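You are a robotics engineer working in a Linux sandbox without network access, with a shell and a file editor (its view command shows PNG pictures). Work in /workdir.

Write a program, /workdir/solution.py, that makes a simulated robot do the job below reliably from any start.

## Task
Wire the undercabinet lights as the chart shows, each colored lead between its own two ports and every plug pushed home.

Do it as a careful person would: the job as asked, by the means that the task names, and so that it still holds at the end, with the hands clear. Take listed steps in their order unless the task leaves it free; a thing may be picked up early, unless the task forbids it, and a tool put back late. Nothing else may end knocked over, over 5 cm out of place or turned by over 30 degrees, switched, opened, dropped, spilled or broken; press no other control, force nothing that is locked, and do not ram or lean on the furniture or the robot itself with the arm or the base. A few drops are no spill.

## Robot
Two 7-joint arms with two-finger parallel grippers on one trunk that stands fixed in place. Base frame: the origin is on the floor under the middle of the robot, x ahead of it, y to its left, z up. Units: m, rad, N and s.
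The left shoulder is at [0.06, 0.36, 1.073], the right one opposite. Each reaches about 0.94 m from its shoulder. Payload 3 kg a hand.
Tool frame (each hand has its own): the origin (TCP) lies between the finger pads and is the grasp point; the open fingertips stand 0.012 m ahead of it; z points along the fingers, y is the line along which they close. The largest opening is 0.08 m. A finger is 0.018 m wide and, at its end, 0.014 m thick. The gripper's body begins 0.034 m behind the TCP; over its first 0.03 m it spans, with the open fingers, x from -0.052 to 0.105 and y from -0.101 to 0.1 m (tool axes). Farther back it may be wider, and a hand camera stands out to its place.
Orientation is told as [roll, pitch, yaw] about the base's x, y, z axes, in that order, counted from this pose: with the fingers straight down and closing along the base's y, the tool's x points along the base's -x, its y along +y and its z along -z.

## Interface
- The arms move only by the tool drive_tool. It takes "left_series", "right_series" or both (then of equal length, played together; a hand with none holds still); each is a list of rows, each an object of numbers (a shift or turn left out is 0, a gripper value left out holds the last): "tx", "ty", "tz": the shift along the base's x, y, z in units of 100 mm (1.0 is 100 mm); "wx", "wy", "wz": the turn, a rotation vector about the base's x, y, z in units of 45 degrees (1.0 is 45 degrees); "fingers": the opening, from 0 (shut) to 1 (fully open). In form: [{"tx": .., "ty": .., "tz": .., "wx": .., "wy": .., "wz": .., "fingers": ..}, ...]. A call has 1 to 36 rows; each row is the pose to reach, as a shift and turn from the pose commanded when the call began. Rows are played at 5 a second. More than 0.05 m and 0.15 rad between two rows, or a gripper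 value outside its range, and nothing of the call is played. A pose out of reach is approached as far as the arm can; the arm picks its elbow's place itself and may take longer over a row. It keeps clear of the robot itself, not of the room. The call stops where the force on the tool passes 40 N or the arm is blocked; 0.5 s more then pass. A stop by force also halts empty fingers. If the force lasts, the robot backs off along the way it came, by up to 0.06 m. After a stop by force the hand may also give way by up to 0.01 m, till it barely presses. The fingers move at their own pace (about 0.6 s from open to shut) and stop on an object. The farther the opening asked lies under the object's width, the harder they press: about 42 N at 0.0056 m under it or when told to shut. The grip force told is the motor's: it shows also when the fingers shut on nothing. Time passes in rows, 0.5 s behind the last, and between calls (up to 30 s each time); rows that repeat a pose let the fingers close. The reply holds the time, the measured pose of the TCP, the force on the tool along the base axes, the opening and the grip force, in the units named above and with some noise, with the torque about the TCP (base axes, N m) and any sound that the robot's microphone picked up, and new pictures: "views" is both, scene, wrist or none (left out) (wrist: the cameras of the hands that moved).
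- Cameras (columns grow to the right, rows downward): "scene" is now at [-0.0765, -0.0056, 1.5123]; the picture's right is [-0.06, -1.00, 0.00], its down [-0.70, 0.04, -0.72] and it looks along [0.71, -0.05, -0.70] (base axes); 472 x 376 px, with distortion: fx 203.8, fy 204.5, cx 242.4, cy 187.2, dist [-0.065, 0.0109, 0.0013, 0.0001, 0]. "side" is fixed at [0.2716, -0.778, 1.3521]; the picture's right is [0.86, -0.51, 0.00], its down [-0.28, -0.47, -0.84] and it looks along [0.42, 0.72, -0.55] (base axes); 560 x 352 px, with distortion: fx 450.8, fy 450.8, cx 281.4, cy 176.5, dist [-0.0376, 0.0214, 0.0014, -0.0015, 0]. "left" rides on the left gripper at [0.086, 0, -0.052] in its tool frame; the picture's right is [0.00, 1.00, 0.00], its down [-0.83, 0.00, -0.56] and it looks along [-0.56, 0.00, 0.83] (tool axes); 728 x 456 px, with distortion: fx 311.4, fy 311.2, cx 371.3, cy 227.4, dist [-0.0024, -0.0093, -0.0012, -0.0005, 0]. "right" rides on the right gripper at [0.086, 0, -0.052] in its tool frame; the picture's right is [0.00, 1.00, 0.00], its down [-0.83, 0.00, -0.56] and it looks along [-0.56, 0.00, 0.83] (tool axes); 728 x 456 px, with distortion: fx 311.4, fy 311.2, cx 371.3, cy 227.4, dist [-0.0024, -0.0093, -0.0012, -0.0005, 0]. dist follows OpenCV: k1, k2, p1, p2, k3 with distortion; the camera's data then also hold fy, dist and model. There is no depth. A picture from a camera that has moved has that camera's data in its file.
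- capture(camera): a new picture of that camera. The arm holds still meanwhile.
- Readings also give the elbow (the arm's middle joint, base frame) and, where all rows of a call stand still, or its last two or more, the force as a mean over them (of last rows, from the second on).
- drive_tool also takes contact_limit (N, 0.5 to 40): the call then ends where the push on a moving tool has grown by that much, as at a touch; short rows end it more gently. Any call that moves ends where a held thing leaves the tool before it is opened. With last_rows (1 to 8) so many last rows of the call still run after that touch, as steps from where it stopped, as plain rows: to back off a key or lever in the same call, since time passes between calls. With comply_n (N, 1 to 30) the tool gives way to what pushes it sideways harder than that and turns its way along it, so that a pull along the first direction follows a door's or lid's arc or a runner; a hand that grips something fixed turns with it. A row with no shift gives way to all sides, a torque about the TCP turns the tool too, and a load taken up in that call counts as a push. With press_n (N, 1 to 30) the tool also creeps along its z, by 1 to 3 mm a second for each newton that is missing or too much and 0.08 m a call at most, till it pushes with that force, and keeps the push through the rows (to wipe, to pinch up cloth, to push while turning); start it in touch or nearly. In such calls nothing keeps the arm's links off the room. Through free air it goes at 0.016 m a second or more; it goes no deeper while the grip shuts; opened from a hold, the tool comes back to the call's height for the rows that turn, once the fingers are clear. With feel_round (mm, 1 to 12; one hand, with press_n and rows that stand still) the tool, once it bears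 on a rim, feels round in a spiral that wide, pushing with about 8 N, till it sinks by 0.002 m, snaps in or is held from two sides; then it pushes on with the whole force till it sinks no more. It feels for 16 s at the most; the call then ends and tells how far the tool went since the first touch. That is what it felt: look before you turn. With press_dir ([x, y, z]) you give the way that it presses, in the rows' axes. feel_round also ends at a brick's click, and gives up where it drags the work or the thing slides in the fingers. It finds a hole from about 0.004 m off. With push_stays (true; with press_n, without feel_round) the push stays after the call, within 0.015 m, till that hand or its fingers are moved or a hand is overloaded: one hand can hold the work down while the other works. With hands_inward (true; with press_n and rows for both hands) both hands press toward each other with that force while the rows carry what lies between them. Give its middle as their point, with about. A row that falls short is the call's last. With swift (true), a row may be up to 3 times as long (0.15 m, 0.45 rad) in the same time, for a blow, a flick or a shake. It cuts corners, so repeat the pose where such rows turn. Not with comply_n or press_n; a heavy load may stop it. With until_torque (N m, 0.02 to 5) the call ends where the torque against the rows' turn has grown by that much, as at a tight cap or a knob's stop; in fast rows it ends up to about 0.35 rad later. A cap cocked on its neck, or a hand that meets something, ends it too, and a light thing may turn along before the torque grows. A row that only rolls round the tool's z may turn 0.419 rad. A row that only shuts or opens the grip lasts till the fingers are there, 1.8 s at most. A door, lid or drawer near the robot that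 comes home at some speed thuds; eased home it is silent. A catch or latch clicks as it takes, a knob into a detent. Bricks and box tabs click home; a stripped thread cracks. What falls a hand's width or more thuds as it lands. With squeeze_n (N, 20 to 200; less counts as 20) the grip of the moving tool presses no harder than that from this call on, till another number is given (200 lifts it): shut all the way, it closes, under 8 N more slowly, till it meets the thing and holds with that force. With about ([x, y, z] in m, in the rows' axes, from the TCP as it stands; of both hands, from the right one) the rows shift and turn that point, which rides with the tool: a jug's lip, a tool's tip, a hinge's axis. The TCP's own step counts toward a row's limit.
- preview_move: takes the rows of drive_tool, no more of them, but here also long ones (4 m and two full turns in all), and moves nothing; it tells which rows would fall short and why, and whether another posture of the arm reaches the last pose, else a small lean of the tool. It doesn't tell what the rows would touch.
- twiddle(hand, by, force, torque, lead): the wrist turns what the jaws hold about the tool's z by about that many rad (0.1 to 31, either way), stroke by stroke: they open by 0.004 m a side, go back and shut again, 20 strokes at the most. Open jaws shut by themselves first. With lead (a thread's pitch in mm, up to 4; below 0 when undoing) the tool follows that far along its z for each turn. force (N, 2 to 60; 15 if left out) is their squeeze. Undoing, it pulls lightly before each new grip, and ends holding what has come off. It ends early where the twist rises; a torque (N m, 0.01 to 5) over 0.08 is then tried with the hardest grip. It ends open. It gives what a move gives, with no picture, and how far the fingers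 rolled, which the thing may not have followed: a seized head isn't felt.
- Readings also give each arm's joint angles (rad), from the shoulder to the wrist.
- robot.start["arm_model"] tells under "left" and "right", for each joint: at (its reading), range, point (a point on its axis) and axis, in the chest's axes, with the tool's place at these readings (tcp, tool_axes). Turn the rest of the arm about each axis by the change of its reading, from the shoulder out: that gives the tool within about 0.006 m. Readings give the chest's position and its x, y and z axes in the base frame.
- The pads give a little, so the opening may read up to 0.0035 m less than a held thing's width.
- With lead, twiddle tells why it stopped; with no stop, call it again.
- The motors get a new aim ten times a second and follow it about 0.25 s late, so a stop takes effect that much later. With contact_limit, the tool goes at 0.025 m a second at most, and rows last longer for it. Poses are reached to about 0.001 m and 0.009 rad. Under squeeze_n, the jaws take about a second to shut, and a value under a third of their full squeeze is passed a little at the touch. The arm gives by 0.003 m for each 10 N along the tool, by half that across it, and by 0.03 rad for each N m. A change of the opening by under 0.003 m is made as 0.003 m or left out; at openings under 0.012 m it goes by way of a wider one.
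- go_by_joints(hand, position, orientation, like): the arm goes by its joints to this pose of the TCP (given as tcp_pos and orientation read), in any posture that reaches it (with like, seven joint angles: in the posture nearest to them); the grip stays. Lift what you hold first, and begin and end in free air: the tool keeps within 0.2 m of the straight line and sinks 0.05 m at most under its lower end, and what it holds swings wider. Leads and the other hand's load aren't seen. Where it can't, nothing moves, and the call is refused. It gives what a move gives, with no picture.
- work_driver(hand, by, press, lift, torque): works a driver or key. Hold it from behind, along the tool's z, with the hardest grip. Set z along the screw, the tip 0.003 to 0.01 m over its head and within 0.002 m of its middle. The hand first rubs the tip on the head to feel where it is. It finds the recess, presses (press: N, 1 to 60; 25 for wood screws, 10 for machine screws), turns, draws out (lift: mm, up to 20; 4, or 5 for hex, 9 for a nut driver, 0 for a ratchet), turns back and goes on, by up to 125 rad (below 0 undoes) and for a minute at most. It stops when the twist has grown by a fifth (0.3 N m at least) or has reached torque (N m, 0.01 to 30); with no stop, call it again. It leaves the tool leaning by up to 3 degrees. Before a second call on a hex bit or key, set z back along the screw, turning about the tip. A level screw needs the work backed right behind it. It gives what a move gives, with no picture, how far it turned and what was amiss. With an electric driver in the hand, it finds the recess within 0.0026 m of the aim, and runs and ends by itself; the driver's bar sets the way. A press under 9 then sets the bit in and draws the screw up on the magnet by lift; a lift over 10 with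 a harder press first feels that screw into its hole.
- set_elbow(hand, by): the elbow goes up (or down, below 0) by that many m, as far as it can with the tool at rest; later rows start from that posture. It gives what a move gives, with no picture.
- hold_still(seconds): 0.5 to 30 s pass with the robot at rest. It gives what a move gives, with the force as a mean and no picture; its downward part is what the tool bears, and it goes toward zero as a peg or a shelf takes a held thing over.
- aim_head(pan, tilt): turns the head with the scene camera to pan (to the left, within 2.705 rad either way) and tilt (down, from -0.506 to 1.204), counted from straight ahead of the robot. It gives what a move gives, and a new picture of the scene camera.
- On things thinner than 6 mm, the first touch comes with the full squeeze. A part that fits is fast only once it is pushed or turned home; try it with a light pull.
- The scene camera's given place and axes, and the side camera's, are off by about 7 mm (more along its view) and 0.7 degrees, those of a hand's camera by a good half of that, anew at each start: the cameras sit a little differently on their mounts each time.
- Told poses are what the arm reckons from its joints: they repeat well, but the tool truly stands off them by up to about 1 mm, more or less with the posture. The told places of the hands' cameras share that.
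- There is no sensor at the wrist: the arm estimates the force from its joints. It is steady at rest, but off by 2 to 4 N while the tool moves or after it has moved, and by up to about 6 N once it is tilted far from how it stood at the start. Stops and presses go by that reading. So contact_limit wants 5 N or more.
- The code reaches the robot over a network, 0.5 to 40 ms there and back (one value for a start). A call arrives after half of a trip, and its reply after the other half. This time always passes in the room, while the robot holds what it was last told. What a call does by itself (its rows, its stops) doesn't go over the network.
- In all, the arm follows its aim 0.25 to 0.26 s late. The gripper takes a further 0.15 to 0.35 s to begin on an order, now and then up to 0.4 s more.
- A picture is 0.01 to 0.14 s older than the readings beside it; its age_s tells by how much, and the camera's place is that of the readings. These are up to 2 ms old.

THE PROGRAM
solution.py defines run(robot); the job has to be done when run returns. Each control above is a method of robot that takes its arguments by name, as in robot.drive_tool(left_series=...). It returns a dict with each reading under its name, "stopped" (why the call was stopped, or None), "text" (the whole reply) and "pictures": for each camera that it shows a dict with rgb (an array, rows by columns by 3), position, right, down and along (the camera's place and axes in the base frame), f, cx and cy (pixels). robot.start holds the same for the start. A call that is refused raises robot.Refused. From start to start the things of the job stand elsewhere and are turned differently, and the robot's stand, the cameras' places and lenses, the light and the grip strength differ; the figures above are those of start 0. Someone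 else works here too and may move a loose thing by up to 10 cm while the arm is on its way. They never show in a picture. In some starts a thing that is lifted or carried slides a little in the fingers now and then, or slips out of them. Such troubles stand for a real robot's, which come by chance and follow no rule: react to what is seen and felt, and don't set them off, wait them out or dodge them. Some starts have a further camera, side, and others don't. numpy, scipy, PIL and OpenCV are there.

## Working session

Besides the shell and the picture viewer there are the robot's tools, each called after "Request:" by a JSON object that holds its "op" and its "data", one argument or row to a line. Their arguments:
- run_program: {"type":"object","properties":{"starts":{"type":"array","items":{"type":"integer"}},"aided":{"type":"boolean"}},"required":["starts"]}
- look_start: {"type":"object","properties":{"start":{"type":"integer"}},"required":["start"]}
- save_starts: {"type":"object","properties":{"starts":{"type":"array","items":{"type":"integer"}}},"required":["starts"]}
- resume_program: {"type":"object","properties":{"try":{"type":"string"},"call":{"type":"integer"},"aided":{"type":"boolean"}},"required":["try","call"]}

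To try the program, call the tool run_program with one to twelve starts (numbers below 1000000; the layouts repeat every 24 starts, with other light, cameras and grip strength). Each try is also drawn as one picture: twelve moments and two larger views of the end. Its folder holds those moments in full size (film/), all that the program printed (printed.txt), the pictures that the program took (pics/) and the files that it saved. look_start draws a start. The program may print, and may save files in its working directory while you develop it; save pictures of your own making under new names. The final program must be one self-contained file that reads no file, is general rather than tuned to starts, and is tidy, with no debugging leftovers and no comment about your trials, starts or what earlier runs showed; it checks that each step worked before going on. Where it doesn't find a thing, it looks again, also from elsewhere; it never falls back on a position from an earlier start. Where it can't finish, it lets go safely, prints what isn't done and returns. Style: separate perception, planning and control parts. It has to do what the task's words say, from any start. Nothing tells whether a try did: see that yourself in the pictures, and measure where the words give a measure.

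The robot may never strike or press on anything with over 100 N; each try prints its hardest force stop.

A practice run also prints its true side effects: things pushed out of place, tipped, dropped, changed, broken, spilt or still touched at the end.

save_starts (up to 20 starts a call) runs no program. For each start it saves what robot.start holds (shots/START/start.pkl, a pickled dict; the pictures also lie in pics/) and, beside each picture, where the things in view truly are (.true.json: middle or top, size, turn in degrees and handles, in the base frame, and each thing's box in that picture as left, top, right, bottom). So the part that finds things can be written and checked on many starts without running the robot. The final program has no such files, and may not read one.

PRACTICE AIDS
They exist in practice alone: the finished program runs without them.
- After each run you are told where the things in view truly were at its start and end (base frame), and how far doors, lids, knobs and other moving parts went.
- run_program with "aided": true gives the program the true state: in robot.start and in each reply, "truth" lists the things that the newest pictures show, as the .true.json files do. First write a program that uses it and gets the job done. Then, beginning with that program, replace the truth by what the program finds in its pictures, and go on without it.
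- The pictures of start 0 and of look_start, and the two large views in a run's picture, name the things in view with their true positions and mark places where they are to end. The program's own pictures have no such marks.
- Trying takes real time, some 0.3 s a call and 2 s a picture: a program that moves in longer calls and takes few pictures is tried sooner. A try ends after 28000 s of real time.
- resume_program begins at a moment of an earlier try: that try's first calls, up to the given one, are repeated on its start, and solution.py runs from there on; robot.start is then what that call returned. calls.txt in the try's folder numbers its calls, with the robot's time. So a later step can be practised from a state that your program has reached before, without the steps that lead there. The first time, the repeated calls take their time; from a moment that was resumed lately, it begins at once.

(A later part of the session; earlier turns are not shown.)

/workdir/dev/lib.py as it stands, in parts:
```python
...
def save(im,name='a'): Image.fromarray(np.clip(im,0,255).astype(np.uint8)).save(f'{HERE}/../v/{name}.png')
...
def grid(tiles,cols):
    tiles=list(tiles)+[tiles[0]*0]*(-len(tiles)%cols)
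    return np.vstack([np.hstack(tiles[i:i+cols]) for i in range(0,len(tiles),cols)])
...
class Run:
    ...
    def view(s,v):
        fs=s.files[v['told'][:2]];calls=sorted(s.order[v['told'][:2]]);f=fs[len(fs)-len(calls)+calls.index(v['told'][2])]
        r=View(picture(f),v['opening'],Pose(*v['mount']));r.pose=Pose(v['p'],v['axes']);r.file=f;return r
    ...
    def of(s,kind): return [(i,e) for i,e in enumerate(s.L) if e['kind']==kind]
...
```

View /workdir/runs/023_start4013/film.png

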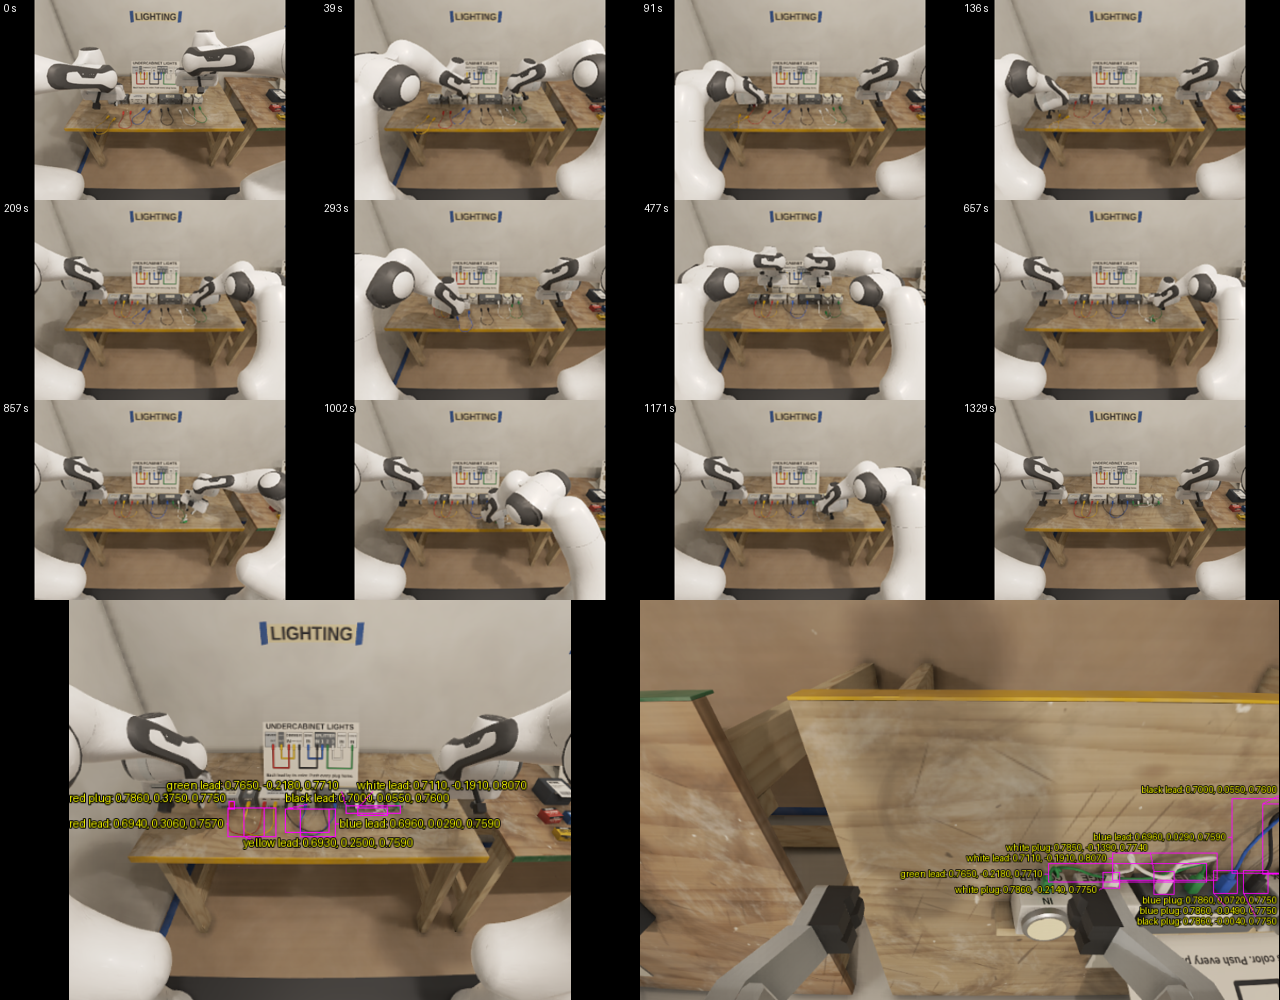

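```bash
cd /workdir/dev; cat tops.py; cat seq.py; wc -l src/*.py
```

```text
from lib import *
# tops.py run [y0 y1]: top views of all surveys
R=Run(sys.argv[1]);S=R.of('survey');t=[]
y0,y1=(float(sys.argv[2]),float(sys.argv[3])) if len(sys.argv)>3 else (0.45,-0.45)
k=int(min(900,440/(y0-y1)))
a,b=(int(sys.argv[4]),int(sys.argv[5])) if len(sys.argv)>5 else (0,99)
for n,(i,e) in enumerate(S):
    if not a<=n<=b: continue
    E=R.errand(e['errand']) if e['errand'] else None
    top=topview([R.plug(p) for p in e['plugs']],R.ports,E,k)[:int(.29*k),int((0.5-y0)*k):int((0.5-y1)*k)].copy()
    cv2.putText(top,'%d %s'%(n,E and '%s%d%s %.1f'%(E.plug.colour[:3],E.port,'/S' if E.rest else '',E.cost)),(5,top.shape[0]-6),0,0.5,(255,255,255),1);top[:,-2:]=0
    t.append(top)
save(grid(t,4),os.environ.get('O','a'))
from lib import *
# seq.py run first last : per errand: survey view near the errand, top view, hover, line-up
R=Run(sys.argv[1]);S=R.of('survey');rows=[]
for n in map(int,sys.argv[2:]):
    i,e=S[n];j=S[n+1][0] if n+1<len(S) else len(R.L);rest={x['kind']:x for x in R.L[i+1:j]}
    E=R.errand(rest['confirm']['errand'] if 'confirm' in rest else e['errand']) if e['errand'] else None
    c=E.plug.pose.p[1] if E else 0
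    top=topview([R.plug(p) for p in e['plugs']],R.ports,E,1100)[:330];x0=int(np.clip((0.5-c)*1100-240,0,620));top=top[:,x0:x0+480].copy()
    cv2.putText(top,str(n),(5,320),0,0.8,(255,255,255),2)
    V=[R.view(v) for v in e['views'][:2]];v=min(V,key=lambda v:abs(v.pose.p[1]-c))
    u=int(np.clip(v.project([-0.08,c,0])[0]-240,0,248))
    t=[top,v.rgb[:330,u:u+480][::-1,::-1]]
    for k,sl in (('hover',np.s_[40:370,130:610]),('line',np.s_[120:450,210:530])):
        t.append(R.view(rest[k]['view']).rgb[sl][::-1,::-1] if k in rest else np.zeros((456,728,3),np.uint8)[sl])
    rows.append(np.hstack(t))
save(np.vstack(rows))
  112 src/00_head.py
  193 src/10_view.py
  169 src/20_bench.py
   47 src/30_colour.py
  351 src/35_plugs.py
  353 src/50_grasps.py
  180 src/55_order.py
  138 src/70_arms.py
  179 src/75_hand.py
  214 src/90_job.py
 1936 total
```

```bash
cd /workdir/dev; python tops.py 023_start4013 0.05 -0.45 4 27; python - <<'E'
from lib import *
R=Run('023_start4013');S=R.of('survey');print(len(S))
V=[R.view(v) for v in S[-1][1]['views']]
save(grid([v.rgb[::-1,::-1] for v in V[:4]],2),'b')
E
```

```text
48
```

View /workdir/v/a.png

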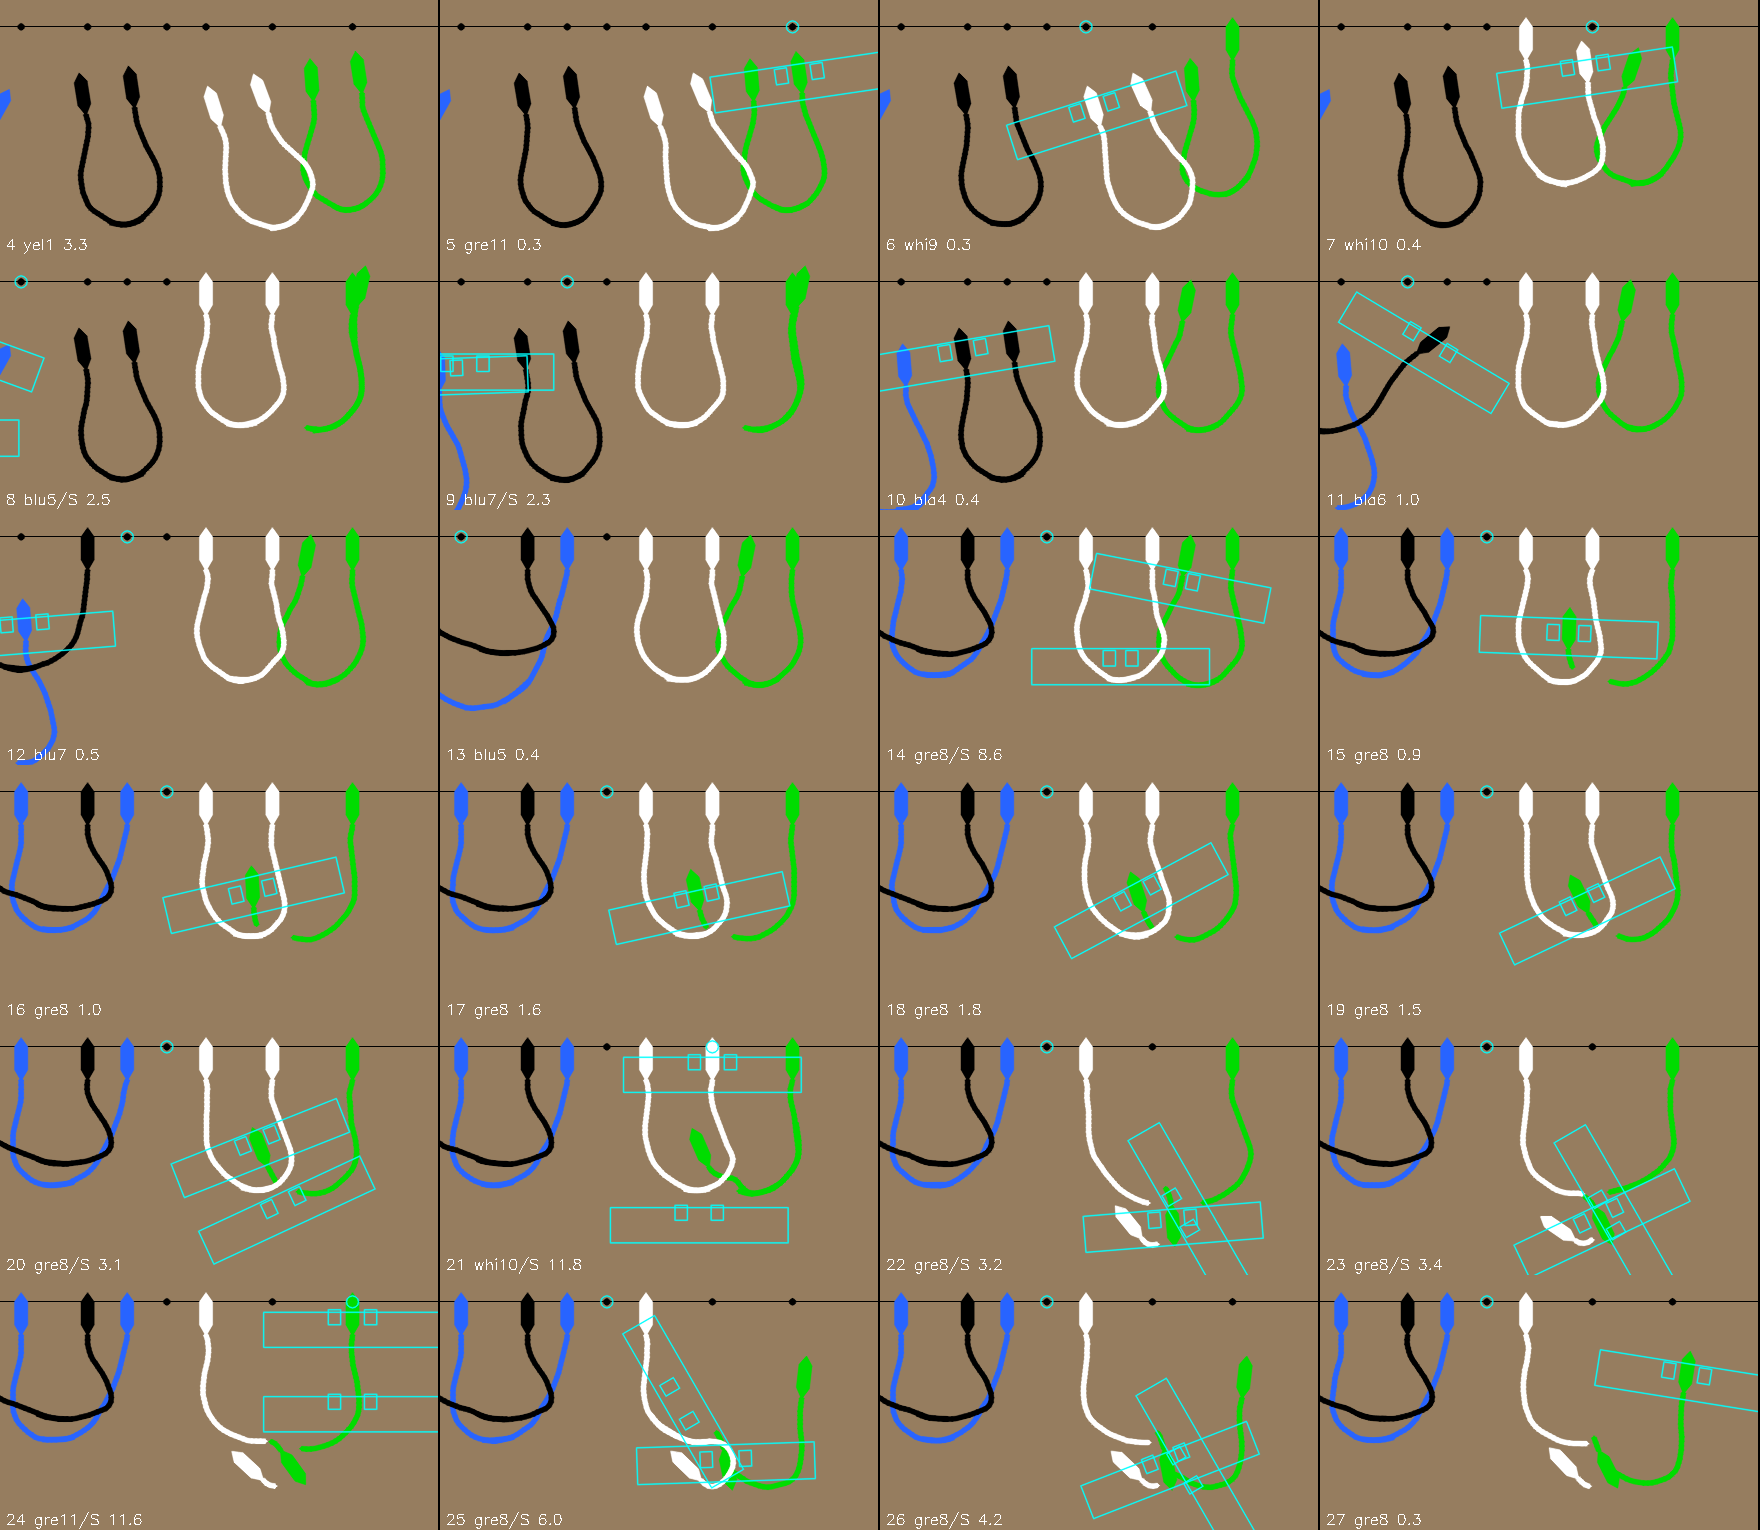

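View /workdir/v/b.png

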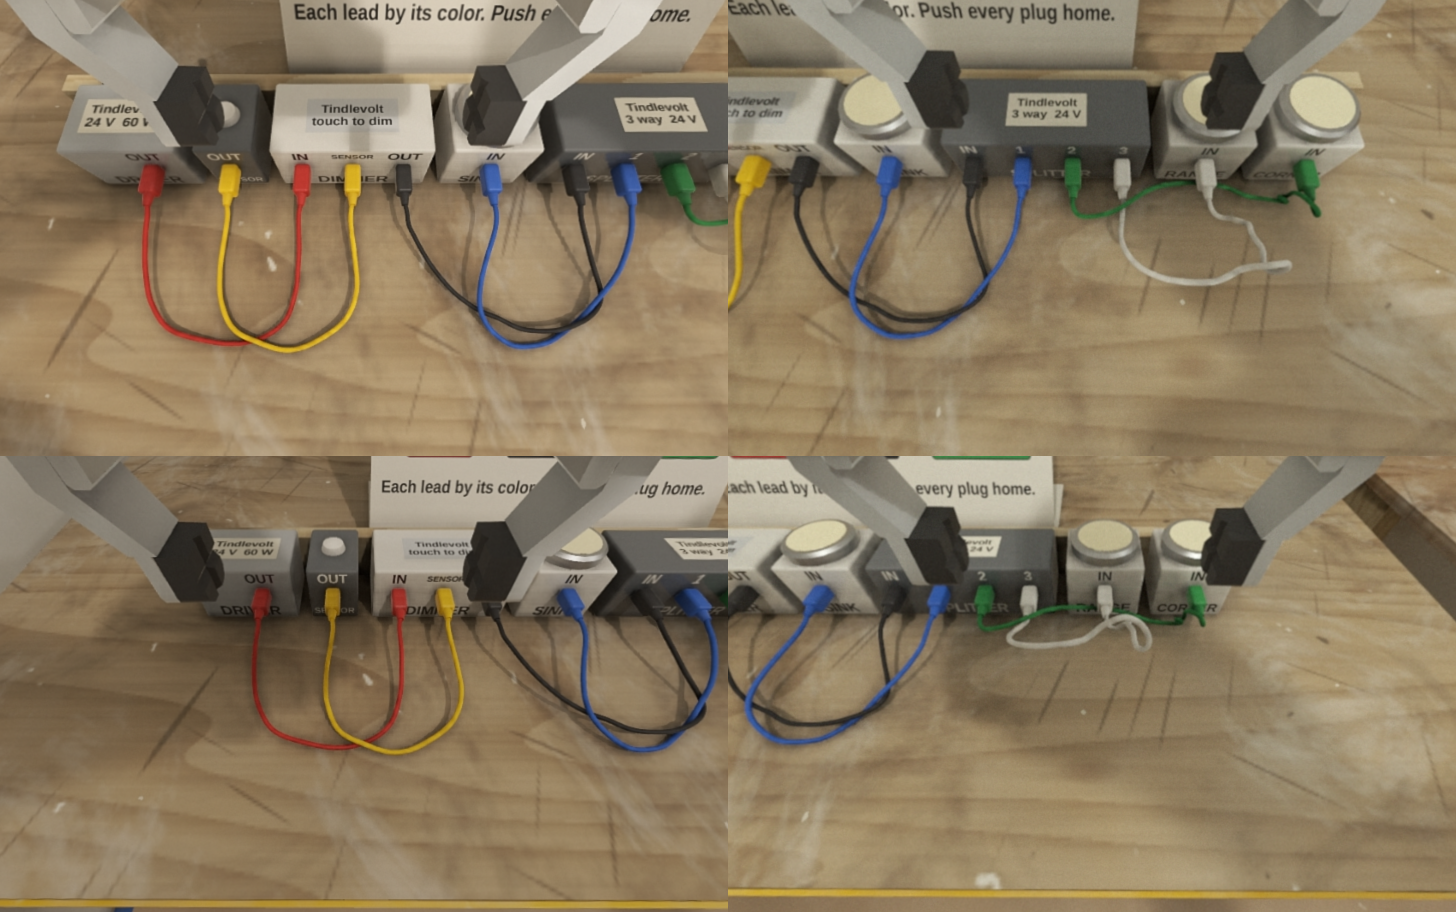

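```bash
cd /workdir/dev; python seq.py 023_start4013 14 15 16 18; cat src/75_hand.py
```

```text
# --------------------------------------------------------------------------------------
# Control: handling a plug
# --------------------------------------------------------------------------------------

CARRY_HEIGHT = 0.064
STAND_OFF = 0.038  # how far short of home the plug is lined up with its port
OVERTRAVEL = 0.009  # how far beyond home a firm push aims, since the arm gives
PIN_LENGTH = PIN_TIP - PLUG_FRONT
TAUT = 14.0  # the pull in N at which a carried lead counts as caught
FIRM = 33.0  # the force in N that seats or unseats most plugs
SEATING, UNSEATING = "snap", "pop"  # how a plug sounds as it goes home and as it comes out


class Setback(Exception):
    """A step did not work; the hand lets go and the scene is looked at afresh."""


def backed_off(pose, distance):
    return pose.shifted(-distance * pose.axes[:, 2])


def rest_step(arm):
    """Out of the other arm's way and well above the bench."""
    return Step(Pose(np.array([-0.24, arm.shoulder[1] + 0.06 * arm.sign, 0.23]), FINGERS_DOWN))


class Handling:
    """One hand's dealings with one plug; tugged_out tells that they pulled another from its port."""

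    def __init__(self, arms, grasp):
        self.arms = arms
        self.arm = arms.by_side[grasp.side]
        self.grasp = grasp
        self.grip = grasp.grip
        self.tugged_out = False

    def move(self, *steps, **options):
        reply = self.arms.move({self.arm: list(steps)}, **options)
        self.tugged_out |= UNSEATING in reply["text"]
        return reply

    @property
    def plug_pose(self):
        return self.arm.pose @ self.grip

    def tool_for(self, plug_pose):
        return plug_pose @ self.grip.inverse()

    def hover(self):
        """Bring the hand over the plug, the other out of its way, and return a close view."""
        other = self.arms.other(self.arm)
        above = backed_off(self.grasp.tool, 0.06)
        steps = [Step(backed_off(above, 0.05), TRAVEL, self.grasp.opening), Step(above), Step()]
        self.arms.move({other: [rest_step(other)], self.arm: steps})
        if not self.arm.is_at(above, 0.005, 0.05):
            raise Setback("the hand did not get over the plug")
        return self.arm.view(self.arms.capture(self.arm))

    def take(self, grasp):
        """Come down on the plug and shut the fingers."""
        self.grasp, self.grip = grasp, grasp.grip
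        above = backed_off(grasp.tool, 0.06)
        steps = [Step(backed_off(grasp.tool, 0.035), CARRY, grasp.opening)]
        if not self.arm.is_at(above, 0.003, 0.03) or abs(self.arm.opening - grasp.opening) > 0.003:
            steps[:0] = [Step(above, CARRY, grasp.opening)] * 2
        self.move(*steps)
        self.move(Step(grasp.tool, CREEP), pressing=True, contact_limit=10.0)
        if not self.arm.is_at(grasp.tool, 0.005, 0.04):
            raise Setback("something kept the fingers from coming down")
        self.move(Step(opening=0.0), pressing=True)
        if not grasp.on_cord:
            x, _, z = self.arm.pose.inverse().apply((grasp.tool @ grasp.grip).p)
            self.grip = Pose(np.array([x, 0.0, z]), grasp.grip.axes)
        self.check_hold()

    def check_hold(self):
        low, high = (0.0008, 0.0145) if self.grasp.on_cord else (2 * PLUG_HALF - 0.0035, self.grasp.width + 0.002)
        if not low < self.arm.opening < high:
            raise Setback("the fingers do not hold the plug")

    def slip_out(self, distance):
        """Draw the plug back this far along the bench, but not toward the devices."""
        shift = 0.001 * UP - distance * frame(self.plug_pose.heading)[:, 0]
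        if distance > 0.0 and shift[0] < 0.002 and not self.grasp.on_cord:
            self.move(Step(self.arm.pose.shifted(shift), CREEP), contact_limit=TAUT)

    def withdraw(self):
        """If the pin is at the devices, draw the plug straight back; return whether it is free."""
        if self.grasp.on_cord or self.plug_pose.apply((PIN_TIP, 0.0, 0.0))[0] < -0.002:
            return True
        back = self.arm.pose.shifted((-0.005 - PIN_LENGTH, 0.0, 0.0))
        reply = self.arms.move({self.arm: [Step(back, CREEP)]}, contact_limit=FIRM)
        self.check_hold()
        return not reply["stopped"]

    def carry_to(self, tool):
        """Take the plug up, over and down; return whether the lead allowed it."""
        steps = [Step(way.shifted(max(CARRY_HEIGHT - (way @ self.grip).p[2], 0.0) * UP), CARRY)
                 for way in (self.arm.pose, tool)]
        return not self.move(*steps, Step(tool, CARRY), contact_limit=TAUT)["stopped"]

    def line_up(self, mouth):
        """Carry the plug in front of its port and see how it now sits in the fingers."""
        ahead = self.tool_for(home_pose(mouth).shifted((-STAND_OFF, 0.0, 0.0)))
        arrived = self.carry_to(ahead) and self.arm.is_at(ahead, 0.006, 0.06)
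        self.check_hold()
        if not arrived:
            self.set_down(self.grasp.tool)
            raise Setback("the plug could not be carried to its port")
        view = self.arm.view(self.arms.capture(self.arm))
        error = pin_height_error(view, self.plug_pose)
        self.grip = self.grip.shifted(self.grip.axes[:, 2] * error * ramp(abs(error), 0.0008, 0.002))
        return view

    def press_home(self, mouth):
        """Press a plug firmly into the port that it is in."""
        beyond = self.tool_for(home_pose(mouth).shifted((OVERTRAVEL, 0.0, 0.0)))
        return self.move(Step(beyond, 0.7 * CREEP), pressing=True, contact_limit=FIRM)

    def push_home(self, mouth):
        """Push the plug into the port, feeling for the hole if need be; return whether it snapped home."""
        home = home_pose(mouth)

        def snaps(steps, **options):
            return SEATING in self.move(*steps, pressing=True, **options)["text"]

        def to_depths(*depths):
            return [Step(self.tool_for(home.shifted((depth, 0.0, 0.0))), CREEP) for depth in depths]

        snapped = snaps(to_depths(-0.018, -0.003), contact_limit=12.0)
        if snapped or home.p[0] - self.plug_pose.p[0] < PIN_LENGTH + 0.001:
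            snapped |= SEATING in self.press_home(mouth)["text"]
        if not snapped:
            inward = self.arm.bench.axes[:, 0].tolist()
            snapped = snaps([Step(), Step()], press_n=20.0, feel_round=7.0, press_dir=inward)
            home = Pose(np.r_[home.p[0], self.plug_pose.p[1:]], home.axes)
            snapped |= snaps(to_depths(0.012), contact_limit=FIRM if snapped else 40.0)
        return snapped

    def plug_in(self, mouth):
        """Return whether the plug is now home; one that a firm pull leaves in its port was so already."""
        if self.withdraw():
            self.line_up(mouth)
            return self.push_home(mouth)
        if np.linalg.norm(self.plug_pose.p - home_pose(mouth).p) > 0.008:
            return False
        self.press_home(mouth)
        return True

    def set_down(self, tool):
        """Set the plug down at this tool pose or, if its lead is caught, short of it."""
        if not self.withdraw():
            raise Setback("the plug is stuck in a port")
        arrived = self.carry_to(tool.shifted(0.012 * UP))
        if not arrived:
            self.check_hold()
            self.give_way()
            tool = self.arm.pose.shifted((tool.p[2] - self.arm.pose.p[2]) * UP)
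        self.move(Step(tool, CREEP), pressing=True, contact_limit=8.0)
        if not arrived:
            raise Setback("the lead is caught")

    def give_way(self):
        """Follow the pull of a taut cord a little way, but not toward the devices if they are near."""
        pose = self.arm.pose
        shift = 0.025 * unit(self.arm.force @ self.arm.bench.axes * (1.0, 1.0, 0.0))
        shift[0] = min(shift[0], max(-0.07 - pose.p[0], 0.0))
        self.move(Step(pose.shifted(shift), CARRY), contact_limit=TAUT)

    def let_go(self):
        """Ease off any push, open the fingers a little and draw the hand up, freeing it from cords."""
        self.move(Step(self.arm.pose, CARRY), Step(opening=max(self.arm.opening, RELEASE_OPENING)), pressing=True)
        for opening in (None, 0.05, 0.0, 0.03):
            up = backed_off(self.arm.pose, max(0.12 - self.arm.pose.p[2], 0.0))
            if not self.move(Step(up, CARRY, opening), contact_limit=TAUT)["stopped"]:
                return
            self.give_way()
```

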